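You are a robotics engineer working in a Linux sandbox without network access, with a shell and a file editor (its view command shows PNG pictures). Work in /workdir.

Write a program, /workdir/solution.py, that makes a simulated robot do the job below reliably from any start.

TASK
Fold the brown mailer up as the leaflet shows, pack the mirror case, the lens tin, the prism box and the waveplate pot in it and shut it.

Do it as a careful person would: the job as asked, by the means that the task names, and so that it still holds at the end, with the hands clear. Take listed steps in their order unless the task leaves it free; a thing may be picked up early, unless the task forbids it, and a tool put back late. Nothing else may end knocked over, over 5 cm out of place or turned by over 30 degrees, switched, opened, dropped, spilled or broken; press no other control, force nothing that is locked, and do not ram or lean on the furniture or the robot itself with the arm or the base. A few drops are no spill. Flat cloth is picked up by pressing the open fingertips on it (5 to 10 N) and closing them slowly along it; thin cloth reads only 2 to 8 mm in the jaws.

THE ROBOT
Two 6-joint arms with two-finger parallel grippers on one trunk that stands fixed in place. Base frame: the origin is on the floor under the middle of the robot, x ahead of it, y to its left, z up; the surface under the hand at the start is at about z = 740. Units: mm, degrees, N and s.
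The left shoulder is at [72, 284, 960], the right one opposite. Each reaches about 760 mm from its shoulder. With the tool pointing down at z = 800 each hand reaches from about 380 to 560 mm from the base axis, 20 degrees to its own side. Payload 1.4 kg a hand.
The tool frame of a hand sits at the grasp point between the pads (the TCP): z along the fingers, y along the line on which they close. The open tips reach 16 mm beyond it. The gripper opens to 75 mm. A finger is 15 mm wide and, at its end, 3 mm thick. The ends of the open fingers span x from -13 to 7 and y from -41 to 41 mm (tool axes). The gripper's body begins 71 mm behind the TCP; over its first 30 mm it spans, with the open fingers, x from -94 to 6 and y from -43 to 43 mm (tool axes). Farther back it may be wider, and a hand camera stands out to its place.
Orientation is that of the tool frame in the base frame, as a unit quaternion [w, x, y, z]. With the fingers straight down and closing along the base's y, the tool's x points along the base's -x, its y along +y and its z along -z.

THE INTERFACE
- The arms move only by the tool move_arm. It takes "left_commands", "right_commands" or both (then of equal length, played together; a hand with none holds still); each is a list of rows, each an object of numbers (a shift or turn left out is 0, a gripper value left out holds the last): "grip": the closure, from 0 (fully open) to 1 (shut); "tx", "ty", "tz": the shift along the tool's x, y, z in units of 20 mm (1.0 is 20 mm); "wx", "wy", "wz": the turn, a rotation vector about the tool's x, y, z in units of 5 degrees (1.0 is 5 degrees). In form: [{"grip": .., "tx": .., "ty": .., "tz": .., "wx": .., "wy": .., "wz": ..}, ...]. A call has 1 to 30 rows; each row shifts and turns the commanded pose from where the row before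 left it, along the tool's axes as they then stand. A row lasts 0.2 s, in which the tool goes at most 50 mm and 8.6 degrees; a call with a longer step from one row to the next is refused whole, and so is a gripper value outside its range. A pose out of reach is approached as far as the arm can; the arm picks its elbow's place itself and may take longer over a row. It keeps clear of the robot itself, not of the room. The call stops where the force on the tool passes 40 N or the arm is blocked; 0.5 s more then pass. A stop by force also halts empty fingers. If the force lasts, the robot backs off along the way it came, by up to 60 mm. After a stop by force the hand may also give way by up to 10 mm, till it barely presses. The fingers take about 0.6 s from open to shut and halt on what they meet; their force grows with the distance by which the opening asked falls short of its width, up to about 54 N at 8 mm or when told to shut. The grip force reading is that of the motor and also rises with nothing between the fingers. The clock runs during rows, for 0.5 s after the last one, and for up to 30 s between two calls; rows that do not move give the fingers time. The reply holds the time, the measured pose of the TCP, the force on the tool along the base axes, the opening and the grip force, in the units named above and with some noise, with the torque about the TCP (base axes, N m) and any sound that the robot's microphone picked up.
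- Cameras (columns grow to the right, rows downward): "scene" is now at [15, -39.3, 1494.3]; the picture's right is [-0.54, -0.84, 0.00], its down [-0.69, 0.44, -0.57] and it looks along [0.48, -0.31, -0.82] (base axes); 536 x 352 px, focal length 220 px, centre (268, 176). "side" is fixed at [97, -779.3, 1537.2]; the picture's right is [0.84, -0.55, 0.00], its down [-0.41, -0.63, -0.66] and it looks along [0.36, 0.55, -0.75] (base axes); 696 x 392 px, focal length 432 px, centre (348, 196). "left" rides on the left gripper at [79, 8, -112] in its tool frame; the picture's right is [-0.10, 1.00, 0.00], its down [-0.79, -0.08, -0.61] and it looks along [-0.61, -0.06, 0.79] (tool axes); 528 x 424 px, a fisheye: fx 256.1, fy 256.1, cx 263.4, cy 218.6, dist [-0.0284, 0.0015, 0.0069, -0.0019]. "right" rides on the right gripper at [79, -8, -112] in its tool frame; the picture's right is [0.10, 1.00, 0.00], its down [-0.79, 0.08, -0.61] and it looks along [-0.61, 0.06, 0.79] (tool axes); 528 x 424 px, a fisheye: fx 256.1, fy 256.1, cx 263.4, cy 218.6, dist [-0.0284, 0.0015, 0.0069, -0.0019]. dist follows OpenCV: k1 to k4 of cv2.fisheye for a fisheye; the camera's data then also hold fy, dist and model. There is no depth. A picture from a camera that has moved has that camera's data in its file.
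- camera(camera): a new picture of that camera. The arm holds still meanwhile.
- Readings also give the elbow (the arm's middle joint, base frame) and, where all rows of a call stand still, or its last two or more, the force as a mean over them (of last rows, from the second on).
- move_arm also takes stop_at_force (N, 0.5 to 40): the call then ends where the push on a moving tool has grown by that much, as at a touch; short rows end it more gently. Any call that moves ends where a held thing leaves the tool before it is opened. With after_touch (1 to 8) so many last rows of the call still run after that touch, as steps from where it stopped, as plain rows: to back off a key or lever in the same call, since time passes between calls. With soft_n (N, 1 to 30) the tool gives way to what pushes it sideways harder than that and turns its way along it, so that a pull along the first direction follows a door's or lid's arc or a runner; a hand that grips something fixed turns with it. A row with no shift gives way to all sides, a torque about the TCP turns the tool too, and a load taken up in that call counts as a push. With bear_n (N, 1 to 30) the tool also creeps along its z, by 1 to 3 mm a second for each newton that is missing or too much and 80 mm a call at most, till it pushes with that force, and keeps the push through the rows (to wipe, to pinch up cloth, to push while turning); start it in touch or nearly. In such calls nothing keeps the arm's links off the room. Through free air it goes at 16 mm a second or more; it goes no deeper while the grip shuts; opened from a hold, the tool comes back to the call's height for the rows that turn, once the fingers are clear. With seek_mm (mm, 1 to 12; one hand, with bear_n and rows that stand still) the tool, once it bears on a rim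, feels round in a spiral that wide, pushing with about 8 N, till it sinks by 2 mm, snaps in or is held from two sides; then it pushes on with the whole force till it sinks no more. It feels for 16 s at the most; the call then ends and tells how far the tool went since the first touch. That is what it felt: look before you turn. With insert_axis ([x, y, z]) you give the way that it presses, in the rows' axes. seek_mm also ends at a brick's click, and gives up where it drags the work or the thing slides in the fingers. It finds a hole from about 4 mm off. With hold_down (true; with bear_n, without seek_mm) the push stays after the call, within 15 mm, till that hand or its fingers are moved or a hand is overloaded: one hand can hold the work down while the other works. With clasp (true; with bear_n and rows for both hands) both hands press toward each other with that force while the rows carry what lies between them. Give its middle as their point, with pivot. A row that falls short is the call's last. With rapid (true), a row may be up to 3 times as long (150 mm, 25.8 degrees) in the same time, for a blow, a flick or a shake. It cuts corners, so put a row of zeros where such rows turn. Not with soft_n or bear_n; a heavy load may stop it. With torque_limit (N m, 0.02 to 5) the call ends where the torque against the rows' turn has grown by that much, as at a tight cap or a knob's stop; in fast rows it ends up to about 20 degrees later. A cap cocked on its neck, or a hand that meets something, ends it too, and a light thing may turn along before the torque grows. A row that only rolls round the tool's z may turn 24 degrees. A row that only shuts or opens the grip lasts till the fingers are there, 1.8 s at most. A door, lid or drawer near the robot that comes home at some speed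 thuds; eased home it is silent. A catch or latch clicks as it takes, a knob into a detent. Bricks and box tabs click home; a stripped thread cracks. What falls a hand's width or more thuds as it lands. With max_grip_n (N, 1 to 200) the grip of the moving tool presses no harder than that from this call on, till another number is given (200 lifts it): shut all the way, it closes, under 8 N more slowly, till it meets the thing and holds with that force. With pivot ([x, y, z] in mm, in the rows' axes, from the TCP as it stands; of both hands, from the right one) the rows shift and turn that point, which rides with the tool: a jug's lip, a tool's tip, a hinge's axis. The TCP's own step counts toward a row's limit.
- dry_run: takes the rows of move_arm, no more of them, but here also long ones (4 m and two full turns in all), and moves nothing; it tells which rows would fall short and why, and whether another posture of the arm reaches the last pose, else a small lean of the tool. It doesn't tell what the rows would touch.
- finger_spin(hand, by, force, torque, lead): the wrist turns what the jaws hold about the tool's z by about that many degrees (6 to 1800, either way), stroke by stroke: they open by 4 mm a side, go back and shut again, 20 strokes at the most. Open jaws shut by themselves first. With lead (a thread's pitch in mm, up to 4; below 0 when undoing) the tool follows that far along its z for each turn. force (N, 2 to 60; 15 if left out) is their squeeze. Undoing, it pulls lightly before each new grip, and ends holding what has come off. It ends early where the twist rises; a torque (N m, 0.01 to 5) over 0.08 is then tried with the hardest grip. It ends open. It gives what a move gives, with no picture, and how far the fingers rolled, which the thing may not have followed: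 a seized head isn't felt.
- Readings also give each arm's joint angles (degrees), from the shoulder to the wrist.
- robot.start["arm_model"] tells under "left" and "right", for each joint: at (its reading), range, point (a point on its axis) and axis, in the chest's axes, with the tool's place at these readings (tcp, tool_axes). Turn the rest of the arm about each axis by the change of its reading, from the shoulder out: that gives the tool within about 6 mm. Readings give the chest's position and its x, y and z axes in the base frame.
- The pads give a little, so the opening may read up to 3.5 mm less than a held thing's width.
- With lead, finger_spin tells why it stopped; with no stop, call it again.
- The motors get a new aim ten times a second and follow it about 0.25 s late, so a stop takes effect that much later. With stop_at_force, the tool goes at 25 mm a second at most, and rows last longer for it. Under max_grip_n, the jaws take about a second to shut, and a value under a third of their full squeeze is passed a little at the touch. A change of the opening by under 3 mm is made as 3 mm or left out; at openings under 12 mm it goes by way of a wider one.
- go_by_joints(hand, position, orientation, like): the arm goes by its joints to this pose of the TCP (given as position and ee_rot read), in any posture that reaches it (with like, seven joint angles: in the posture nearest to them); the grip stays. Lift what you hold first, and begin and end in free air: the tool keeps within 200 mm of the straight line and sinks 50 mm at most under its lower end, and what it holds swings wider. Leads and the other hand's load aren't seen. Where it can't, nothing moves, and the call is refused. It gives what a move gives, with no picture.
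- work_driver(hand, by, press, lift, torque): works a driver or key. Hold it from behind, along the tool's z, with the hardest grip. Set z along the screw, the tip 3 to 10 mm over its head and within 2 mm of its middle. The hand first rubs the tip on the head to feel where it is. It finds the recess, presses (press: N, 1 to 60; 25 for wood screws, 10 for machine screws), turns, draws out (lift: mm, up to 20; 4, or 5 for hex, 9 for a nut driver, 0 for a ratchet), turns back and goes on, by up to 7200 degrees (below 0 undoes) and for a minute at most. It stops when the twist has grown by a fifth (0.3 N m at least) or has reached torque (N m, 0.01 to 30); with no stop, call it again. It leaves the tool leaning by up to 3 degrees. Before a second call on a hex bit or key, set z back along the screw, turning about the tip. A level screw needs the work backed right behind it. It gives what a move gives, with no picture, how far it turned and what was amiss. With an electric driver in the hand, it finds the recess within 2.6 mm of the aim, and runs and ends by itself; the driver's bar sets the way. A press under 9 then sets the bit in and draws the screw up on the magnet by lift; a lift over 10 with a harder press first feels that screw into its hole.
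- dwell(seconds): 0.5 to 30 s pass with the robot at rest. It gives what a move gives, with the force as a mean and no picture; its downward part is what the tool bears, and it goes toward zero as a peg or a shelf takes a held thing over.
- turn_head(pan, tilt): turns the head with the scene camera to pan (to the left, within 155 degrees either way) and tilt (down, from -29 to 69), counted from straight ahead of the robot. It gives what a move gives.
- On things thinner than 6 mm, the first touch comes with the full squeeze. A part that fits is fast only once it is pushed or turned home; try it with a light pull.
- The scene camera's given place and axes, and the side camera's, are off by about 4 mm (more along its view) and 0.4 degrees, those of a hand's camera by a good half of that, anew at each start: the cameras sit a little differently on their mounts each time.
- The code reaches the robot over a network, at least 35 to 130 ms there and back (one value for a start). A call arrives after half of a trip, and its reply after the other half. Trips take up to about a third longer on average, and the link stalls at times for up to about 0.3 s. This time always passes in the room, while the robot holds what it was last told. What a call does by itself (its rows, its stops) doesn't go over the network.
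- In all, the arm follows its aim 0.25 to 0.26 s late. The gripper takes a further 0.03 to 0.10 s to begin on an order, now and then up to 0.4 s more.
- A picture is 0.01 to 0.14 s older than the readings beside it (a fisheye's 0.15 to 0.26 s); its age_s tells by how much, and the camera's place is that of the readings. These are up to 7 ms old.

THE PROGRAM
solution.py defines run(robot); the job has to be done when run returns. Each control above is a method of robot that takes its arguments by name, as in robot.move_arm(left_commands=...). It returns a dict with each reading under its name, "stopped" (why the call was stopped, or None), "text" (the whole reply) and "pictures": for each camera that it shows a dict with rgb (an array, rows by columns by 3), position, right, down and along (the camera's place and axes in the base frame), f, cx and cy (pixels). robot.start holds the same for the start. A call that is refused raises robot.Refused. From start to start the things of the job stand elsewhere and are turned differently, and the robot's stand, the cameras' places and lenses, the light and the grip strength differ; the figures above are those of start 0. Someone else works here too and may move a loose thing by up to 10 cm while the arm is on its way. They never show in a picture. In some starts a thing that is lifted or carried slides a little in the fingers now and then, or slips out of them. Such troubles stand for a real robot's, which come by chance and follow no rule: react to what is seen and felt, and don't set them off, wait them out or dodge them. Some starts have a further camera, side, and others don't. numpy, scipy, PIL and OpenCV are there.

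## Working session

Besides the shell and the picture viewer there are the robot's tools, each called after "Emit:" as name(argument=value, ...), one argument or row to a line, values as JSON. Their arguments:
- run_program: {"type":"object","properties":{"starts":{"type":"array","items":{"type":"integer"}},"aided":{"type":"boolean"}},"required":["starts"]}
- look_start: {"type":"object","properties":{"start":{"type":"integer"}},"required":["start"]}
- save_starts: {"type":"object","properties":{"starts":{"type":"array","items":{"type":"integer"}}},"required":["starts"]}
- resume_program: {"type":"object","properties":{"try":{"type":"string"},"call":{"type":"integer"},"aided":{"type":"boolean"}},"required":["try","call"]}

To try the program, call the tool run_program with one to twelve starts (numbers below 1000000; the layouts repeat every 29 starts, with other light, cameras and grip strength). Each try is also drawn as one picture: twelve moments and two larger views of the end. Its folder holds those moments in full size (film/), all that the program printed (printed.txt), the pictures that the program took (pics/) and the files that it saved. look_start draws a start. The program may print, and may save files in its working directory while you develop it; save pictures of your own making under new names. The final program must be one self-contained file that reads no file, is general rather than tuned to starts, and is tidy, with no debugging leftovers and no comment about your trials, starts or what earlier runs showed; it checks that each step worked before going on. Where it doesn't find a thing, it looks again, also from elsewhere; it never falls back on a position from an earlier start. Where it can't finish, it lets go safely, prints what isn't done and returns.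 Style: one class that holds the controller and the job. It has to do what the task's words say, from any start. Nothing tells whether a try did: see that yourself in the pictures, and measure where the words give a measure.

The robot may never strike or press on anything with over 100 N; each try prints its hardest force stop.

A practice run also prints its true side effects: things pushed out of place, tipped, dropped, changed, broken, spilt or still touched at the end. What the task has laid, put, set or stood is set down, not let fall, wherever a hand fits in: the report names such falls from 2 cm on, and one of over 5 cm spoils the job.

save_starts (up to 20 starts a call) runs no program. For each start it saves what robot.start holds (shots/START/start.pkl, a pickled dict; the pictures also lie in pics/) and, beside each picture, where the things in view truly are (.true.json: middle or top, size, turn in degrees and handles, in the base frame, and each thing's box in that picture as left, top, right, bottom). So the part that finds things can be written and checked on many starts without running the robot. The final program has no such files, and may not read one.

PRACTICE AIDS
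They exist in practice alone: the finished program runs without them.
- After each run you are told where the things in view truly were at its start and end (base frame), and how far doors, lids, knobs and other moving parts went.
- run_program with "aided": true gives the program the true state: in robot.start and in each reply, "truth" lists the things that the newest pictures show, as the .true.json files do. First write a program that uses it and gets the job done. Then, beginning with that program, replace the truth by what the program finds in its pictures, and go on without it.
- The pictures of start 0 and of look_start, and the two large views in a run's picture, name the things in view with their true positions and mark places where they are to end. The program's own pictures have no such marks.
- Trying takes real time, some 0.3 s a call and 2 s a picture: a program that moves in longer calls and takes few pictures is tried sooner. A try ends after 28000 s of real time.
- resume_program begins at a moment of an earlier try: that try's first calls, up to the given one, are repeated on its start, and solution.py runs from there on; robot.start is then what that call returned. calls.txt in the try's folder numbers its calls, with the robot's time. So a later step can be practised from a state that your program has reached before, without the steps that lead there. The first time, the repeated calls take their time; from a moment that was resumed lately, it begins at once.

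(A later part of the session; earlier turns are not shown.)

Emit:
run_program(
  starts=[108,200,201,202,203,204,205,206,207,208],
  aided=true,
)

```text
start 108: the program ran to its end; ended at 1035 s after 495 calls; force stops 0; side effects: none; picture: runs/081_start108/film.png
truly, at the start (base frame, mm): brown mailer middle [408.0, -152.0, 741.0], turned -72.0 degrees; mirror case middle [411.0, 222.0, 749.0], turned 22.0 degrees; brown mailer inside top [412.0, -151.0, 743.0], turned -72.0 degrees; lens tin middle [597.0, 184.0, 749.0], turned 139.0 degrees; prism box middle [395.0, -542.0, 749.0], turned -140.0 degrees; waveplate pot middle [651.0, -539.0, 749.0], turned 104.0 degrees; brown mailer left front ear middle [275.0, -52.0, 741.0], turned to -0.0 degrees (shut 90.0, open 0.0); brown mailer left wall top middle [356.0, 15.0, 741.0], turned to 0.0 degrees (shut 90.0, open 0.0); brown mailer left inner wall middle [345.0, 48.0, 741.0], turned to 0.0 degrees (shut 90.0, open 0.0); brown mailer left outer wall middle [366.0, -18.0, 741.0], turned to 0.0 degrees (shut 90.0, open 0.0); brown mailer right front ear middle [357.0, -310.0, 741.0], turned to -0.0 degrees (shut 90.0, open 0.0); brown mailer left back ear middle [460.0, 6.0, 741.0], turned to 0.0 degrees (shut 90.0, open 0.0); brown mailer front wall middle [315.0, -181.0, 741.0], turned to 0.0 degrees (shut 90.0, open 0.0); brown mailer right outer wall middle [450.0, -285.0, 741.0], turned to 0.0 degrees (shut 90.0, open 0.0); brown mailer right wall top middle [461.0, -319.0, 741.0], turned to 0.0 degrees (shut 90.0, open 0.0); brown mailer right inner wall middle [471.0, -351.0, 741.0], turned to 0.0 degrees (shut 90.0, open 0.0)
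truly, at the end (base frame, mm): brown mailer middle [385.0, 2.0, 741.0], turned -90.0 degrees; mirror case middle [422.0, -30.0, 752.0], turned 0.0 degrees; brown mailer inside top [389.0, 2.0, 743.0], turned -90.0 degrees; lens tin middle [427.0, 31.0, 752.0], turned 148.0 degrees; prism box middle [367.0, 33.0, 752.0], turned -180.0 degrees; waveplate pot middle [361.0, -30.0, 752.0], turned 125.0 degrees; brown mailer left wall top middle [386.0, 107.0, 804.0], turned to 94.4 degrees (shut 90.0, open 0.0); brown mailer right wall top middle [385.0, -103.0, 804.0], turned to 92.8 degrees (shut 90.0, open 0.0); brown mailer left front ear middle [349.0, 107.0, 772.0], turned to 89.6 degrees (shut 90.0, open 0.0); brown mailer right front ear middle [348.0, -103.0, 772.0], turned to 89.6 degrees (shut 90.0, open 0.0); brown mailer left outer wall middle [386.0, 111.0, 773.0], turned to 89.6 degrees (shut 90.0, open 0.0); brown mailer right outer wall middle [385.0, -107.0, 773.0], turned to 89.6 degrees (shut 90.0, open 0.0)
truly, parts that move: brown mailer left front ear turns from 90 (shut) to 0 (open) degrees: -0 at the start, -23.3 to 151.9 on the way, 89.6 at the end; brown mailer left wall top turns from 90 (shut) to 0 (open) degrees: 0 at the start, -1.6 to 98.2 on the way, 94.4 at the end; brown mailer left inner wall turns from 90 (shut) to 0 (open) degrees: 0 at the start, -1.6 to 104 on the way, 85 at the end; brown mailer left outer wall turns from 90 (shut) to 0 (open) degrees: 0 at the start, -0.1 to 90.3 on the way, 89.6 at the end; brown mailer right front ear turns from 90 (shut) to 0 (open) degrees: -0 at the start, -23.3 to 151.1 on the way, 89.6 at the end; brown mailer left back ear turns from 90 (shut) to 0 (open) degrees: 0 at the start, -20.4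 to 147.2 on the way, 89.6 at the end; brown mailer front wall turns from 90 (shut) to 0 (open) degrees: 0 at the start, -0.1 to 144.8 on the way, 89.2 at the end; brown mailer right outer wall turns from 90 (shut) to 0 (open) degrees: 0 at the start, 0 to 90.4 on the way, 89.6 at the end
DONE 495

start 200: the program ran to its end; ended at 1055 s after 501 calls; force stops 0; side effects: none; picture: runs/081_start200/film.png
truly, at the start (base frame, mm): brown mailer middle [506.0, 82.0, 741.0], turned 118.0 degrees; mirror case middle [376.0, 374.0, 749.0], turned -70.0 degrees; brown mailer inside top [503.0, 80.0, 743.0], turned 118.0 degrees; lens tin middle [481.0, 453.0, 749.0], turned -53.0 degrees; prism box middle [437.0, -319.0, 749.0], turned 86.0 degrees; waveplate pot middle [306.0, -301.0, 749.0], turned 42.0 degrees; brown mailer tuck flap middle [253.0, -54.0, 741.0], turned to -0.0 degrees (shut 90.0, open 0.0); brown mailer lid middle [335.0, -10.0, 741.0], turned to 0.0 degrees (shut 90.0, open 0.0); brown mailer left lid wing middle [390.0, -117.0, 741.0], turned to 0.0 degrees (shut 90.0, open 0.0); brown mailer right lid wing middle [277.0, 96.0, 741.0], turned to 0.0 degrees (shut 90.0, open 0.0); brown mailer right back ear middle [358.0, 155.0, 741.0], turned to 0.0 degrees (shut 90.0, open 0.0); brown mailer right inner wall middle [408.0, 266.0, 741.0], turned to 0.0 degrees (shut 90.0, open 0.0); brown mailer right wall top middle [424.0, 236.0, 741.0], turned to 0.0 degrees (shut 90.0, open 0.0); brown mailer back wall middle [420.0, 36.0, 741.0], turned to -0.0 degrees (shut 90.0, open 0.0); brown mailer right outer wall middle [440.0, 205.0, 741.0], turned to 0.0 degrees (shut 90.0, open 0.0); brown mailer left back ear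 middle [485.0, -83.0, 741.0], turned to 0.0 degrees (shut 90.0, open 0.0)
truly, at the end (base frame, mm): brown mailer middle [382.0, 0.0, 742.0], turned -90.0 degrees; mirror case middle [420.0, -31.0, 752.0], turned -89.0 degrees; brown mailer inside top [386.0, 0.0, 743.0], turned -90.0 degrees; lens tin middle [421.0, 30.0, 752.0], turned -73.0 degrees; prism box middle [364.0, 33.0, 752.0], turned 1.0 degrees; waveplate pot middle [362.0, -31.0, 752.0], turned 12.0 degrees; brown mailer left wall top middle [381.0, 105.0, 804.0], turned to 92.9 degrees (shut 90.0, open 0.0); brown mailer right wall top middle [383.0, -105.0, 804.0], turned to 94.8 degrees (shut 90.0, open 0.0); brown mailer left front ear middle [344.0, 105.0, 772.0], turned to 89.6 degrees (shut 90.0, open 0.0); brown mailer right front ear middle [346.0, -106.0, 772.0], turned to 89.6 degrees (shut 90.0, open 0.0); brown mailer left outer wall middle [381.0, 108.0, 773.0], turned to 89.6 degrees (shut 90.0, open 0.0); brown mailer right outer wall middle [383.0, -109.0, 773.0], turned to 89.6 degrees (shut 90.0, open 0.0); brown mailer left inner wall middle [381.0, 101.0, 773.0], turned to 86.4 degrees (shut 90.0, open 0.0)
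truly, parts that move: brown mailer tuck flap turns from 90 (shut) to 0 (open) degrees: -0 at the start, -0.9 to 128.7 on the way, 88.8 at the end; brown mailer lid turns from 90 (shut) to 0 (open) degrees: 0 at the start, -38.5 to 90.8 on the way, 90.8 at the end; brown mailer left lid wing turns from 90 (shut) to 0 (open) degrees: 0 at the start, -0.2 to 172 on the way, 95 at the end; brown mailer right lid wing turns from 90 (shut) to 0 (open) degrees: 0 at the start, -0.1 to 172 on the way, 94.4 at the end; brown mailer right back ear turns from 90 (shut) to 0 (open) degrees: 0 at the start, -23.2 to 145.4 on the way, 89.6 at the end; brown mailer right inner wall turns from 90 (shut) to 0 (open) degrees: 0 at the start, -1.5 to 102.4 on the way, 84.5 at the end; brown mailer right wall top turns from 90 (shut) to 0 (open) degrees: 0 at the start, -1.6 to 98.1 on the way, 94.8 at the end; brown mailer back wall turns from 90 (shut) to 0 (open) degrees: -0 at the start, -0 to 145.9 on the way, 91.2 at the end
DONE 501

start 201: the program ran to its end; ended at 945 s after 463 calls; force stops 0; side effects: none; picture: runs/081_start201/film.png
truly, at the start (base frame, mm): brown mailer middle [431.0, -84.0, 741.0], turned -39.0 degrees; mirror case middle [404.0, 252.0, 749.0], turned 142.0 degrees; brown mailer inside top [434.0, -81.0, 743.0], turned -39.0 degrees; lens tin middle [423.0, 336.0, 749.0], turned -94.0 degrees; prism box middle [482.0, -510.0, 749.0], turned 10.0 degrees; waveplate pot middle [481.0, -423.0, 749.0], turned -95.0 degrees; brown mailer left inner wall middle [270.0, 49.0, 741.0], turned to 0.0 degrees (shut 90.0, open 0.0); brown mailer left wall top middle [296.0, 27.0, 741.0], turned to 0.0 degrees (shut 90.0, open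 0.0); brown mailer left outer wall middle [323.0, 5.0, 741.0], turned to 0.0 degrees (shut 90.0, open 0.0); brown mailer left front ear middle [266.0, -73.0, 741.0], turned to -0.0 degrees (shut 90.0, open 0.0); brown mailer left back ear middle [389.0, 76.0, 741.0], turned to 0.0 degrees (shut 90.0, open 0.0); brown mailer left lid wing middle [463.0, 144.0, 741.0], turned to 0.0 degrees (shut 90.0, open 0.0); brown mailer front wall middle [369.0, -160.0, 741.0], turned to 0.0 degrees (shut 90.0, open 0.0); brown mailer back wall middle [494.0, -8.0, 741.0], turned to -0.0 degrees (shut 90.0, open 0.0); brown mailer right front ear middle [474.0, -244.0, 741.0], turned to -0.0 degrees (shut 90.0, open 0.0); brown mailer lid middle [555.0, 66.0, 741.0], turned to 0.0 degrees (shut 90.0, open 0.0)
truly, at the end (base frame, mm): brown mailer middle [380.0, 1.0, 741.0], turned -90.0 degrees; mirror case middle [419.0, -30.0, 752.0], turned -180.0 degrees; brown mailer inside top [384.0, 1.0, 743.0], turned -90.0 degrees; lens tin middle [419.0, 32.0, 752.0], turned -101.0 degrees; prism box middle [357.0, 34.0, 752.0], turned 2.0 degrees; waveplate pot middle [358.0, -28.0, 752.0], turned -79.0 degrees; brown mailer left wall top middle [380.0, 106.0, 804.0], turned to 93.7 degrees (shut 90.0, open 0.0); brown mailer left front ear middle [343.0, 106.0, 772.0], turned to 89.6 degrees (shut 90.0, open 0.0); brown mailer right wall top middle [380.0, -104.0, 804.0], turned to 94.9 degrees (shut 90.0, open 0.0); brown mailer right front ear middle [343.0, -104.0, 772.0], turned to 89.6 degrees (shut 90.0, open 0.0); brown mailer left outer wall middle [380.0, 110.0, 773.0], turned to 89.6 degrees (shut 90.0, open 0.0); brown mailer right outer wall middle [380.0, -107.0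, 773.0], turned to 89.6 degrees (shut 90.0, open 0.0); brown mailer left inner wall middle [380.0, 103.0, 773.0], turned to 85.6 degrees (shut 90.0, open 0.0); brown mailer left lid wing middle [380.0, 96.0, 779.0], turned to 94.6 degrees (shut 90.0, open 0.0)
truly, parts that move: brown mailer left inner wall turns from 90 (shut) to 0 (open) degrees: 0 at the start, -1.5 to 109.7 on the way, 85.6 at the end; brown mailer left wall top turns from 90 (shut) to 0 (open) degrees: 0 at the start, -1.6 to 98.1 on the way, 93.7 at the end; brown mailer left outer wall turns from 90 (shut) to 0 (open) degrees: 0 at the start, 0 to 90 on the way, 89.6 at the end; brown mailer left front ear turns from 90 (shut) to 0 (open) degrees: -0 at the start, -23.5 to 154.6 on the way, 89.6 at the end; brown mailer left back ear turns from 90 (shut) to 0 (open) degrees: 0 at the start, -23.3 to 146.4 on the way, 89.6 at the end; brown mailer left lid wing turns from 90 (shut) to 0 (open) degrees: 0 at the start, 0 to 172 on the way, 94.6 at the end; brown mailer front wall turns from 90 (shut) to 0 (open) degrees: 0 at the start, -0.1 to 144.8 on the way, 89.2 at the end; brown mailer back wall turns from 90 (shut) to 0 (open) degrees: -0 at the start, -0 to 146 on the way, 91.2 at the end
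DONE 463

start 202: the program ran to its end; ended at 978 s after 445 calls; force stops 1, the hardest at 40 N; side effects: wj mailer front is still touched; picture: runs/081_start202/film.png
truly, at the start (base frame, mm): brown mailer middle [432.0, 90.0, 741.0], turned 177.0 degrees; mirror case middle [341.0, 301.0, 749.0], turned -98.0 degrees; brown mailer inside top [432.0, 86.0, 743.0], turned 177.0 degrees; lens tin middle [565.0, 286.0, 749.0], turned -96.0 degrees; prism box middle [264.0, -184.0, 749.0], turned 167.0 degrees; waveplate pot middle [387.0, -358.0, 749.0], turned -106.0 degrees; brown mailer right front ear middle [303.0, 194.0, 741.0], turned to -0.0 degrees (shut 90.0, open 0.0); brown mailer front wall middle [437.0, 188.0, 741.0], turned to 0.0 degrees (shut 90.0, open 0.0); brown mailer right outer wall middle [292.0, 98.0, 741.0], turned to -0.0 degrees (shut 90.0, open 0.0); brown mailer right wall top middle [258.0, 100.0, 741.0], turned to -0.0 degrees (shut 90.0, open 0.0); brown mailer right lid wing middle [302.0, -99.0, 741.0], turned to 0.0 degrees (shut 90.0, open 0.0); brown mailer right inner wall middle [223.0, 101.0, 741.0], turned to -0.0 degrees (shut 90.0, open 0.0); brown mailer right back ear middle [293.0, 1.0, 741.0], turned to 0.0 degrees (shut 90.0, open 0.0); brown mailer lid middle [422.0, -104.0, 741.0], turned to 0.0 degrees (shut 90.0, open 0.0); brown mailer back wall middle [427.0, -8.0, 741.0], turned to -0.0 degrees (shut 90.0, open 0.0); brown mailer tuck flap middle [417.0, -197.0, 741.0], turned to -0.0 degrees (shut 90.0, open 0.0)
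truly, at the end (base frame, mm): brown mailer middle [396.0, 2.0, 742.0], turned -89.0 degrees; mirror case middle [393.0, 402.0, 749.0], turned -73.0 degrees; brown mailer inside top [400.0, 2.0, 743.0], turned -89.0 degrees; lens tin middle [565.0, 286.0, 749.0], turned -96.0 degrees; prism box middle [342.0, -483.0, 749.0], turned 147.0 degrees; waveplate pot middle [415.0, -430.0, 749.0], turned -116.0 degrees; brown mailer front wall middle [329.0, 1.0, 773.0], turned to 89.5 degrees (shut 90.0, open 0.0); brown mailer left inner wall middle [395.0, 103.0, 774.0], turned to 97.0 degrees (shut 90.0, open 0.0); brown mailer left wall top middle [395.0, 107.0, 805.0], turned to 82.3 degrees (shut 90.0, open 0.0); brown mailer left outer wall middle [395.0, 110.0, 773.0], turned to 89.6 degrees (shut 90.0, open 0.0); brown mailer left back ear middle [431.0, 108.0, 772.0], turned to 89.6 degrees (shut 90.0, open 0.0); brown mailer back wall middle [463.0, 3.0, 773.0], turned to 89.4 degrees (shut 90.0, open 0.0); brown mailer left lid wing middle [459.0, 123.0, 871.0], turned to 1.0 degrees (shut 90.0, open 0.0); brown mailer lid middle [462.0, 3.0, 870.0], turned to 1.9 degrees (shut 90.0, open 0.0); brown mailer right lid wing middle [463.0, -118.0, 871.0], turned to -0.6 degrees (shut 90.0, open 0.0); brown mailer right wall top middle [397.0, -103.0, 805.0], turned to 82.8 degrees (shut 90.0, open 0.0)
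truly, parts that move: brown mailer right front ear turns from 90 (shut) to 0 (open) degrees: -0 at the start, -22.6 to 152.1 on the way, 89.6 at the end; brown mailer front wall turns from 90 (shut) to 0 (open) degrees: 0 at the start, 0 to 144.5 on the way, 89.5 at the end; brown mailer right outer wall turns from 90 (shut) to 0 (open) degrees: -0 at the start, -0 to 90 on the way, 89.6 at the end; brown mailer right wall top turns from 90 (shut) to 0 (open) degrees: -0 at the start, -0 to 98.2 on the way, 82.8 at the end; brown mailer right lid wing turns from 90 (shut) to 0 (open) degrees: 0 at the start, -0.8 to 0.2 on the way, -0.6 at the end; brown mailer right inner wall turns from 90 (shut) to 0 (open) degrees: -0 at the start, -0 to 109.6 on the way, 96.5 at the end; brown mailer right back ear turns from 90 (shut) to 0 (open) degrees: 0 at the start, -21.7 to 146.1 on the way, 89.6 at the end; brown mailer lid turns from 90 (shut) to 0 (open) degrees: 0 at the start, -2.6 to 4.5 on the way, 1.9 at the end
Trying to roll the right side in: stopped in row 11 (right hand): the force on the tool passed its limit at 40 N (the readings are from after the stop); the commanded pose is now the measured one
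ABORT #443 RuntimeError('could not roll the right side in') go:1867

start 203: the program ran to its end; ended at 1012 s after 494 calls; force stops 0; side effects: none; picture: runs/081_start203/film.png
truly, at the start (base frame, mm): brown mailer middle [538.0, -261.0, 741.0], turned 85.0 degrees; mirror case middle [512.0, 135.0, 749.0], turned -21.0 degrees; brown mailer inside top [534.0, -261.0, 743.0], turned 85.0 degrees; lens tin middle [360.0, 123.0, 749.0], turned -129.0 degrees; prism box middle [263.0, -500.0, 749.0], turned 87.0 degrees; waveplate pot middle [402.0, -554.0, 749.0], turned -146.0 degrees; brown mailer left lid wing middle [331.0, -363.0, 741.0], turned to 0.0 degrees (shut 90.0, open 0.0); brown mailer left back ear middle [429.0, -386.0, 741.0], turned to 0.0 degrees (shut 90.0, open 0.0); brown mailer right lid wing middle [354.0, -122.0, 741.0], turned to 0.0 degrees (shut 90.0, open 0.0); brown mailer lid middle [344.0, -243.0, 741.0], turned to 0.0 degrees (shut 90.0, open 0.0); brown mailer left outer wall middle [524.0, -401.0, 741.0], turned to 0.0 degrees (shut 90.0, open 0.0); brown mailer left wall top middle [521.0, -435.0, 741.0], turned to 0.0 degrees (shut 90.0, open 0.0); brown mailer back wall middle [440.0, -252.0, 741.0], turned to -0.0 degrees (shut 90.0, open 0.0); brown mailer left inner wall middle [518.0, -469.0, 741.0], turned to 0.0 degrees (shut 90.0, open 0.0); brown mailer tuck flap middle [252.0, -234.0, 741.0], turned to -0.0 degrees (shut 90.0, open 0.0); brown mailer right back ear middle [454.0, -118.0, 741.0], turned to 0.0 degrees (shut 90.0, open 0.0)
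truly, at the end (base frame, mm): brown mailer middle [380.0, 15.0, 741.0], turned -91.0 degrees; mirror case middle [415.0, -17.0, 752.0], turned -3.0 degrees; brown mailer inside top [384.0, 15.0, 743.0], turned -91.0 degrees; lens tin middle [418.0, 43.0, 752.0], turned -102.0 degrees; prism box middle [360.0, 49.0, 752.0], turned 179.0 degrees; waveplate pot middle [355.0, -15.0, 752.0], turned -110.0 degrees; brown mailer left wall top middle [382.0, 120.0, 804.0], turned to 93.5 degrees (shut 90.0, open 0.0); brown mailer left front ear middle [345.0, 121.0, 772.0], turned to 89.6 degrees (shut 90.0, open 0.0); brown mailer left outer wall middle [382.0, 124.0, 773.0], turned to 89.6 degrees (shut 90.0, open 0.0); brown mailer left inner wall middle [382.0, 116.0, 773.0], turned to 85.8 degrees (shut 90.0, open 0.0); brown mailer left lid wing middle [382.0, 110.0, 779.0], turned to 94.6 degrees (shut 90.0, open 0.0); brown mailer right wall top middle [377.0, -90.0, 804.0], turned to 94.9 degrees (shut 90.0, open 0.0); brown mailer left back ear middle [418.0, 119.0, 771.0], turned to 89.6 degrees (shut 90.0, open 0.0); brown mailer right front ear middle [340.0, -89.0, 772.0], turned to 89.6 degrees (shut 90.0, open 0.0)
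truly, parts that move: brown mailer left lid wing turns from 90 (shut) to 0 (open) degrees: 0 at the start, 0 to 172 on the way, 94.6 at the end; brown mailer left back ear turns from 90 (shut) to 0 (open) degrees: 0 at the start, -21.5 to 145.4 on the way, 89.6 at the end; brown mailer right lid wing turns from 90 (shut) to 0 (open) degrees: 0 at the start, -0.1 to 172 on the way, 94.4 at the end; brown mailer lid turns from 90 (shut) to 0 (open) degrees: 0 at the start, -37 to 90.8 on the way, 90.8 at the end; brown mailer left outer wall turns from 90 (shut) to 0 (open) degrees: 0 at the start, 0 to 90.1 on the way, 89.6 at the end; brown mailer left wall top turns from 90 (shut) to 0 (open) degrees: 0 at the start, -1.2 to 98.1 on the way, 93.5 at the end; brown mailer back wall turns from 90 (shut) to 0 (open) degrees: -0 at the start, -0.1 to 145.3 on the way, 91.2 at the end; brown mailer left inner wall turns from 90 (shut) to 0 (open) degrees: 0 at the start, -1.3 to 109.6 on the way, 85.8 at the end
DONE 494

start 204: the program ran to its end; ended at 1023 s after 516 calls; force stops 0; side effects: none; picture: runs/081_start204/film.png
truly, at the start (base frame, mm): brown mailer middle [347.0, 71.0, 741.0], turned -144.0 degrees; mirror case middle [359.0, 414.0, 749.0], turned -21.0 degrees; brown mailer inside top [349.0, 68.0, 743.0], turned -144.0 degrees; lens tin middle [439.0, 345.0, 749.0], turned -77.0 degrees; prism box middle [283.0, -267.0, 749.0], turned 44.0 degrees; waveplate pot middle [377.0, -278.0, 749.0], turned -108.0 degrees; brown mailer right back ear middle [294.0, -86.0, 741.0], turned to 0.0 degrees (shut 90.0, open 0.0); brown mailer right outer wall middle [233.0, -10.0, 741.0], turned to 0.0 degrees (shut 90.0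, open 0.0); brown mailer right wall top middle [205.0, -31.0, 741.0], turned to 0.0 degrees (shut 90.0, open 0.0); brown mailer right inner wall middle [177.0, -51.0, 741.0], turned to 0.0 degrees (shut 90.0, open 0.0); brown mailer right lid wing middle [363.0, -158.0, 741.0], turned to 0.0 degrees (shut 90.0, open 0.0); brown mailer back wall middle [404.0, -9.0, 741.0], turned to -0.0 degrees (shut 90.0, open 0.0); brown mailer left front ear middle [400.0, 228.0, 741.0], turned to -0.0 degrees (shut 90.0, open 0.0); brown mailer front wall middle [290.0, 151.0, 741.0], turned to 0.0 degrees (shut 90.0, open 0.0); brown mailer right front ear middle [181.0, 71.0, 741.0], turned to -0.0 degrees (shut 90.0, open 0.0); brown mailer lid middle [460.0, -87.0, 741.0], turned to 0.0 degrees (shut 90.0, open 0.0)
truly, at the end (base frame, mm): brown mailer middle [373.0, 0.0, 742.0], turned -90.0 degrees; mirror case middle [408.0, -31.0, 752.0], turned -1.0 degrees; brown mailer inside top [377.0, 0.0, 743.0], turned -90.0 degrees; lens tin middle [414.0, 30.0, 752.0], turned -83.0 degrees; prism box middle [355.0, 34.0, 752.0], turned 1.0 degrees; brown mailer left wall top middle [373.0, 106.0, 804.0], turned to 93.6 degrees (shut 90.0, open 0.0); brown mailer left front ear middle [336.0, 105.0, 772.0], turned to 89.6 degrees (shut 90.0, open 0.0); brown mailer right wall top middle [374.0, -105.0, 804.0], turned to 94.9 degrees (shut 90.0, open 0.0); brown mailer right front ear middle [337.0, -105.0, 772.0], turned to 89.6 degrees (shut 90.0, open 0.0); brown mailer left outer wall middle [373.0, 109.0, 773.0], turned to 89.6 degrees (shut 90.0, open 0.0); brown mailer left inner wall middle [373.0, 102.0, 773.0], turned to 85.7 degrees (shut 90.0, open 0.0); brown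 mailer right outer wall middle [374.0, -108.0, 773.0], turned to 89.6 degrees (shut 90.0, open 0.0); brown mailer left lid wing middle [372.0, 96.0, 779.0], turned to 94.7 degrees (shut 90.0, open 0.0)
truly, parts that move: brown mailer right back ear turns from 90 (shut) to 0 (open) degrees: 0 at the start, -18 to 146.6 on the way, 89.6 at the end; brown mailer right outer wall turns from 90 (shut) to 0 (open) degrees: 0 at the start, 0 to 90.4 on the way, 89.6 at the end; brown mailer right wall top turns from 90 (shut) to 0 (open) degrees: 0 at the start, -1.1 to 97.9 on the way, 94.9 at the end; brown mailer right inner wall turns from 90 (shut) to 0 (open) degrees: 0 at the start, -1.2 to 110.8 on the way, 85 at the end; brown mailer right lid wing turns from 90 (shut) to 0 (open) degrees: 0 at the start, 0 to 172 on the way, 94.8 at the end; brown mailer back wall turns from 90 (shut) to 0 (open) degrees: -0 at the start, -0 to 144 on the way, 91.2 at the end; brown mailer left front ear turns from 90 (shut) to 0 (open) degrees: -0 at the start, -16.1 to 153.9 on the way, 89.6 at the end; brown mailer front wall turns from 90 (shut) to 0 (open) degrees: 0 at the start, -0.1 to 142.2 on the way, 89.2 at the end
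DONE 516

start 205: the program ran to its end; ended at 1021 s after 510 calls; force stops 0; side effects: none; picture: runs/081_start205/film.png
truly, at the start (base frame, mm): brown mailer middle [284.0, -136.0, 741.0], turned -103.0 degrees; mirror case middle [463.0, 261.0, 749.0], turned 135.0 degrees; brown mailer inside top [288.0, -137.0, 743.0], turned -103.0 degrees; lens tin middle [436.0, 147.0, 749.0], turned -37.0 degrees; prism box middle [272.0, -500.0, 749.0], turned 2.0 degrees; waveplate pot middle [523.0, -392.0, 749.0], turned -74.0 degrees; brown mailer right back ear middle [347.0, -290.0, 741.0], turned to 0.0 degrees (shut 90.0, open 0.0); brown mailer right lid wing middle [447.0, -299.0, 741.0], turned to 0.0 degrees (shut 90.0, open 0.0); brown mailer right outer wall middle [252.0, -272.0, 741.0], turned to 0.0 degrees (shut 90.0, open 0.0); brown mailer right wall top middle [244.0, -306.0, 741.0], turned to 0.0 degrees (shut 90.0, open 0.0); brown mailer right inner wall middle [236.0, -340.0, 741.0], turned to 0.0 degrees (shut 90.0, open 0.0); brown mailer back wall middle [380.0, -159.0, 741.0], turned to -0.0 degrees (shut 90.0, open 0.0); brown mailer lid middle [473.0, -181.0, 741.0], turned to 0.0 degrees (shut 90.0, open 0.0); brown mailer right front ear middle [159.0, -245.0, 741.0], turned to -0.0 degrees (shut 90.0, open 0.0); brown mailer tuck flap middle [564.0, -203.0, 741.0], turned to -0.0 degrees (shut 90.0, open 0.0); brown mailer front wall middle [189.0, -113.0, 741.0], turned to 0.0 degrees (shut 90.0, open 0.0)
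truly, at the end (base frame, mm): brown mailer middle [379.0, 2.0, 741.0], turned -89.0 degrees; mirror case middle [418.0, -28.0, 752.0], turned -180.0 degrees; brown mailer inside top [383.0, 2.0, 743.0], turned -89.0 degrees; lens tin middle [417.0, 32.0, 752.0], turned -11.0 degrees; prism box middle [361.0, 38.0, 752.0], turned 0.0 degrees; waveplate pot middle [353.0, -26.0, 752.0], turned -61.0 degrees; brown mailer left wall top middle [378.0, 107.0, 804.0], turned to 93.4 degrees (shut 90.0, open 0.0); brown mailer left front ear middle [341.0, 107.0, 772.0], turned to 89.6 degrees (shut 90.0, open 0.0); brown mailer right wall top middle [380.0, -103.0, 804.0], turned to 94.4 degrees (shut 90.0, open 0.0); brown mailer left outer wall middle [378.0, 110.0, 773.0], turned to 89.6 degrees (shut 90.0, open 0.0); brown mailer right outer wall middle [380.0, -107.0, 773.0], turned to 89.6 degrees (shut 90.0, open 0.0); brown mailer left inner wall middle [378.0, 103.0, 773.0], turned to 86.0 degrees (shut 90.0, open 0.0); brown mailer left lid wing middle [378.0, 97.0, 779.0], turned to 93.8 degrees (shut 90.0, open 0.0)
truly, parts that move: brown mailer right back ear turns from 90 (shut) to 0 (open) degrees: 0 at the start, -24.7 to 148.6 on the way, 89.6 at the end; brown mailer right lid wing turns from 90 (shut) to 0 (open) degrees: 0 at the start, -0.7 to 172 on the way, 95.2 at the end; brown mailer right outer wall turns from 90 (shut) to 0 (open) degrees: 0 at the start, 0 to 90 on the way, 89.6 at the end; brown mailer right wall top turns from 90 (shut) to 0 (open) degrees: 0 at the start, -1.1 to 98 on the way, 94.4 at the end; brown mailer right inner wall turns from 90 (shut) to 0 (open) degrees: 0 at the start, -1.1 to 110.6 on the way, 85 at the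 end; brown mailer back wall turns from 90 (shut) to 0 (open) degrees: -0 at the start, -0.1 to 146.4 on the way, 91.1 at the end; brown mailer lid turns from 90 (shut) to 0 (open) degrees: 0 at the start, -37.7 to 90.9 on the way, 90.9 at the end; brown mailer right front ear turns from 90 (shut) to 0 (open) degrees: -0 at the start, -22.5 to 150.3 on the way, 89.6 at the end
DONE 510

start 206: the program ran to its end; ended at 1051 s after 516 calls; force stops 0; side effects: none; picture: runs/081_start206/film.png
truly, at the start (base frame, mm): brown mailer middle [418.0, -189.0, 741.0], turned -72.0 degrees; mirror case middle [323.0, 125.0, 749.0], turned 155.0 degrees; brown mailer inside top [421.0, -188.0, 743.0], turned -72.0 degrees; lens tin middle [499.0, 149.0, 749.0], turned 101.0 degrees; prism box middle [352.0, -511.0, 749.0], turned -78.0 degrees; waveplate pot middle [661.0, -354.0, 749.0], turned 134.0 degrees; brown mailer right front ear middle [366.0, -347.0, 741.0], turned to -0.0 degrees (shut 90.0, open 0.0); brown mailer left inner wall middle [354.0, 10.0, 741.0], turned to 0.0 degrees (shut 90.0, open 0.0); brown mailer left wall top middle [365.0, -22.0, 741.0], turned to 0.0 degrees (shut 90.0, open 0.0); brown mailer left front ear middle [284.0, -90.0, 741.0], turned to -0.0 degrees (shut 90.0, open 0.0); brown mailer left outer wall middle [375.0, -56.0, 741.0], turned to 0.0 degrees (shut 90.0, open 0.0); brown mailer right wall top middle [471.0, -356.0, 741.0], turned to 0.0 degrees (shut 90.0, open 0.0); brown mailer right outer wall middle [460.0, -322.0, 741.0], turned to 0.0 degrees (shut 90.0, open 0.0); brown mailer right inner wall middle [481.0, -388.0, 741.0], turned to 0.0 degrees (shut 90.0, open 0.0); brown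 mailer front wall middle [324.0, -219.0, 741.0], turned to 0.0 degrees (shut 90.0, open 0.0); brown mailer left back ear middle [469.0, -31.0, 741.0], turned to 0.0 degrees (shut 90.0, open 0.0)
truly, at the end (base frame, mm): brown mailer middle [380.0, -1.0, 742.0], turned -90.0 degrees; mirror case middle [416.0, -35.0, 752.0], turned 179.0 degrees; brown mailer inside top [384.0, -1.0, 743.0], turned -90.0 degrees; lens tin middle [418.0, 28.0, 752.0], turned 121.0 degrees; prism box middle [361.0, 33.0, 752.0], turned 0.0 degrees; waveplate pot middle [354.0, -32.0, 752.0], turned 139.0 degrees; brown mailer left wall top middle [380.0, 104.0, 804.0], turned to 93.7 degrees (shut 90.0, open 0.0); brown mailer right wall top middle [379.0, -106.0, 804.0], turned to 94.9 degrees (shut 90.0, open 0.0); brown mailer left front ear middle [343.0, 104.0, 772.0], turned to 89.6 degrees (shut 90.0, open 0.0); brown mailer right front ear middle [342.0, -106.0, 772.0], turned to 89.6 degrees (shut 90.0, open 0.0); brown mailer left outer wall middle [380.0, 108.0, 773.0], turned to 89.6 degrees (shut 90.0, open 0.0); brown mailer right outer wall middle [379.0, -109.0, 773.0], turned to 89.6 degrees (shut 90.0, open 0.0); brown mailer left inner wall middle [380.0, 100.0, 773.0], turned to 85.6 degrees (shut 90.0, open 0.0); brown mailer right inner wall middle [379.0, -103.0, 773.0], turned to 85.4 degrees (shut 90.0, open 0.0)
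truly, parts that move: brown mailer right front ear turns from 90 (shut) to 0 (open) degrees: -0 at the start, -5.6 to 152.3 on the way, 89.6 at the end; brown mailer left inner wall turns from 90 (shut) to 0 (open) degrees: 0 at the start, -1.5 to 108.8 on the way, 85.6 at the end; brown mailer left wall top turns from 90 (shut) to 0 (open) degrees: 0 at the start, -1.6 to 98.2 on the way, 93.7 at the end; brown mailer left front ear turns from 90 (shut) to 0 (open) degrees: -0 at the start, -5.6 to 152.7 on the way, 89.6 at the end; brown mailer left outer wall turns from 90 (shut) to 0 (open) degrees: 0 at the start, 0 to 90.1 on the way, 89.6 at the end; brown mailer right wall top turns from 90 (shut) to 0 (open) degrees: 0 at the start, 0 to 98.9 on the way, 94.9 at the end; brown mailer right outer wall turns from 90 (shut) to 0 (open) degrees: 0 at the start, 0 to 90.2 on the way, 89.6 at the end; brown mailer right inner wall turns from 90 (shut) to 0 (open) degrees: 0 at the start, 0 to 109.2 on the way, 85.4 at the end
DONE 516

start 207: the program ran to its end; ended at 982 s after 480 calls; force stops 0; side effects: none; picture: runs/081_start207/film.png
truly, at the start (base frame, mm): brown mailer middle [354.0, -49.0, 741.0], turned -111.0 degrees; mirror case middle [290.0, 457.0, 749.0], turned 21.0 degrees; brown mailer inside top [357.0, -50.0, 743.0], turned -111.0 degrees; lens tin middle [594.0, 343.0, 749.0], turned 16.0 degrees; prism box middle [282.0, -377.0, 749.0], turned -80.0 degrees; waveplate pot middle [400.0, -373.0, 749.0], turned -71.0 degrees; brown mailer right outer wall middle [303.0, -179.0, 741.0], turned to 0.0 degrees (shut 90.0, open 0.0); brown mailer right wall top middle [290.0, -212.0, 741.0], turned to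 0.0 degrees (shut 90.0, open 0.0); brown mailer right front ear middle [215.0, -139.0, 741.0], turned to -0.0 degrees (shut 90.0, open 0.0); brown mailer right back ear middle [395.0, -209.0, 741.0], turned to 0.0 degrees (shut 90.0, open 0.0); brown mailer front wall middle [263.0, -13.0, 741.0], turned to 0.0 degrees (shut 90.0, open 0.0); brown mailer right inner wall middle [278.0, -244.0, 741.0], turned to 0.0 degrees (shut 90.0, open 0.0); brown mailer back wall middle [445.0, -84.0, 741.0], turned to -0.0 degrees (shut 90.0, open 0.0); brown mailer right lid wing middle [493.0, -232.0, 741.0], turned to 0.0 degrees (shut 90.0, open 0.0); brown mailer lid middle [535.0, -119.0, 741.0], turned to 0.0 degrees (shut 90.0, open 0.0); brown mailer left outer wall middle [405.0, 82.0, 741.0], turned to 0.0 degrees (shut 90.0, open 0.0)
truly, at the end (base frame, mm): brown mailer middle [388.0, 2.0, 742.0], turned -89.0 degrees; mirror case middle [423.0, -30.0, 752.0], turned -90.0 degrees; brown mailer inside top [392.0, 2.0, 743.0], turned -89.0 degrees; prism box middle [368.0, 35.0, 752.0], turned 2.0 degrees; waveplate pot middle [365.0, -29.0, 752.0], turned -56.0 degrees; brown mailer left wall top middle [386.0, 107.0, 805.0], turned to 85.7 degrees (shut 90.0, open 0.0); brown mailer left front ear middle [349.0, 106.0, 772.0], turned to 89.6 degrees (shut 90.0, open 0.0); brown mailer right wall top middle [389.0, -104.0, 804.0], turned to 94.9 degrees (shut 90.0, open 0.0); brown mailer right front ear middle [352.0, -104.0, 772.0], turned to 89.6 degrees (shut 90.0, open 0.0); brown mailer left outer wall middle [386.0, 110.0, 773.0], turned to 89.6 degrees (shut 90.0, open 0.0); brown mailer left inner wall middle [386.0, 103.0, 774.0], turned to 93.6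 degrees (shut 90.0, open 0.0); brown mailer right outer wall middle [389.0, -107.0, 773.0], turned to 89.6 degrees (shut 90.0, open 0.0)
truly, parts that move: brown mailer right outer wall turns from 90 (shut) to 0 (open) degrees: 0 at the start, 0 to 89.9 on the way, 89.6 at the end; brown mailer right wall top turns from 90 (shut) to 0 (open) degrees: 0 at the start, -1.1 to 98.2 on the way, 94.9 at the end; brown mailer right front ear turns from 90 (shut) to 0 (open) degrees: -0 at the start, -17.1 to 151.7 on the way, 89.6 at the end; brown mailer right back ear turns from 90 (shut) to 0 (open) degrees: 0 at the start, -23 to 146.3 on the way, 89.6 at the end; brown mailer front wall turns from 90 (shut) to 0 (open) degrees: 0 at the start, -0.1 to 142.5 on the way, 89.2 at the end; brown mailer right inner wall turns from 90 (shut) to 0 (open) degrees: 0 at the start, -1.1 to 109 on the way, 85.4 at the end; brown mailer back wall turns from 90 (shut) to 0 (open) degrees: -0 at the start, -0 to 145.9 on the way, 91.2 at the end; brown mailer right lid wing turns from 90 (shut) to 0 (open) degrees: 0 at the start, 0 to 172 on the way, 94.7 at the end
DONE 480

start 208: the program ran to its end; ended at 989 s after 487 calls; force stops 0; side effects: none; picture: runs/081_start208/film.png
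truly, at the start (base frame, mm): brown mailer middle [532.0, -169.0, 741.0], turned 129.0 degrees; mirror case middle [449.0, 212.0, 749.0], turned -101.0 degrees; brown mailer inside top [529.0, -171.0, 743.0], turned 129.0 degrees; lens tin middle [414.0, 131.0, 749.0], turned 52.0 degrees; prism box middle [355.0, -576.0, 749.0], turned 11.0 degrees; waveplate pot middle [317.0, -497.0, 749.0], turned -130.0 degrees; brown mailer tuck flap middle [308.0, -349.0, 741.0], turned to -0.0 degrees (shut 90.0, open 0.0); brown mailer lid middle [381.0, -290.0, 741.0], turned to 0.0 degrees (shut 90.0, open 0.0); brown mailer right inner wall middle [402.0, -6.0, 741.0], turned to 0.0 degrees (shut 90.0, open 0.0); brown mailer right lid wing middle [304.0, -197.0, 741.0], turned to 0.0 degrees (shut 90.0, open 0.0); brown mailer right back ear middle [373.0, -124.0, 741.0], turned to 0.0 degrees (shut 90.0, open 0.0); brown mailer right wall top middle [423.0, -32.0, 741.0], turned to 0.0 degrees (shut 90.0, open 0.0); brown mailer right outer wall middle [445.0, -60.0, 741.0], turned to 0.0 degrees (shut 90.0, open 0.0); brown mailer back wall middle [456.0, -230.0, 741.0], turned to -0.0 degrees (shut 90.0, open 0.0); brown mailer left lid wing middle [455.0, -386.0, 741.0], turned to 0.0 degrees (shut 90.0, open 0.0); brown mailer right front ear middle [524.0, -3.0, 741.0], turned to -0.0 degrees (shut 90.0, open 0.0)
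truly, at the end (base frame, mm): brown mailer middle [383.0, 1.0, 741.0], turned -89.0 degrees; mirror case middle [419.0, -31.0, 752.0], turned -89.0 degrees; brown mailer inside top [387.0, 2.0, 743.0], turned -89.0 degrees; lens tin middle [419.0, 30.0, 752.0], turned 78.0 degrees; prism box middle [362.0, 35.0, 752.0], turned 3.0 degrees; waveplate pot middle [360.0, -29.0, 752.0], turned -91.0 degrees; brown mailer left wall top middle [380.0, 107.0, 804.0], turned to 93.0 degrees (shut 90.0, open 0.0); brown mailer right wall top middle [385.0, -104.0, 805.0], turned to 88.0 degrees (shut 90.0, open 0.0); brown mailer left front ear middle [343.0, 106.0, 772.0], turned to 89.6 degrees (shut 90.0, open 0.0); brown mailer left outer wall middle [380.0, 110.0, 773.0], turned to 89.6 degrees (shut 90.0, open 0.0); brown mailer right outer wall middle [385.0, -107.0, 773.0], turned to 89.6 degrees (shut 90.0, open 0.0); brown mailer left inner wall middle [380.0, 103.0, 773.0], turned to 86.3 degrees (shut 90.0, open 0.0)
truly, parts that move: brown mailer tuck flap turns from 90 (shut) to 0 (open) degrees: -0 at the start, -1 to 114.6 on the way, 88.7 at the end; brown mailer lid turns from 90 (shut) to 0 (open) degrees: 0 at the start, -39.2 to 90.9 on the way, 90.9 at the end; brown mailer right inner wall turns from 90 (shut) to 0 (open) degrees: 0 at the start, 0 to 108.8 on the way, 91.3 at the end; brown mailer right lid wing turns from 90 (shut) to 0 (open) degrees: 0 at the start, -0.8 to 172 on the way, 94.4 at the end; brown mailer right back ear turns from 90 (shut) to 0 (open) degrees: 0 at the start, -22.6 to 148.5 on the way, 89.6 at the end; brown mailer right wall top turns from 90 (shut) to 0 (open) degrees: 0 at the start, -0.1 to 98.2 on the way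, 88 at the end; brown mailer right outer wall turns from 90 (shut) to 0 (open) degrees: 0 at the start, -0.1 to 89.9 on the way, 89.6 at the end; brown mailer back wall turns from 90 (shut) to 0 (open) degrees: -0 at the start, -0.1 to 145.7 on the way, 91.2 at the end
DONE 487
```

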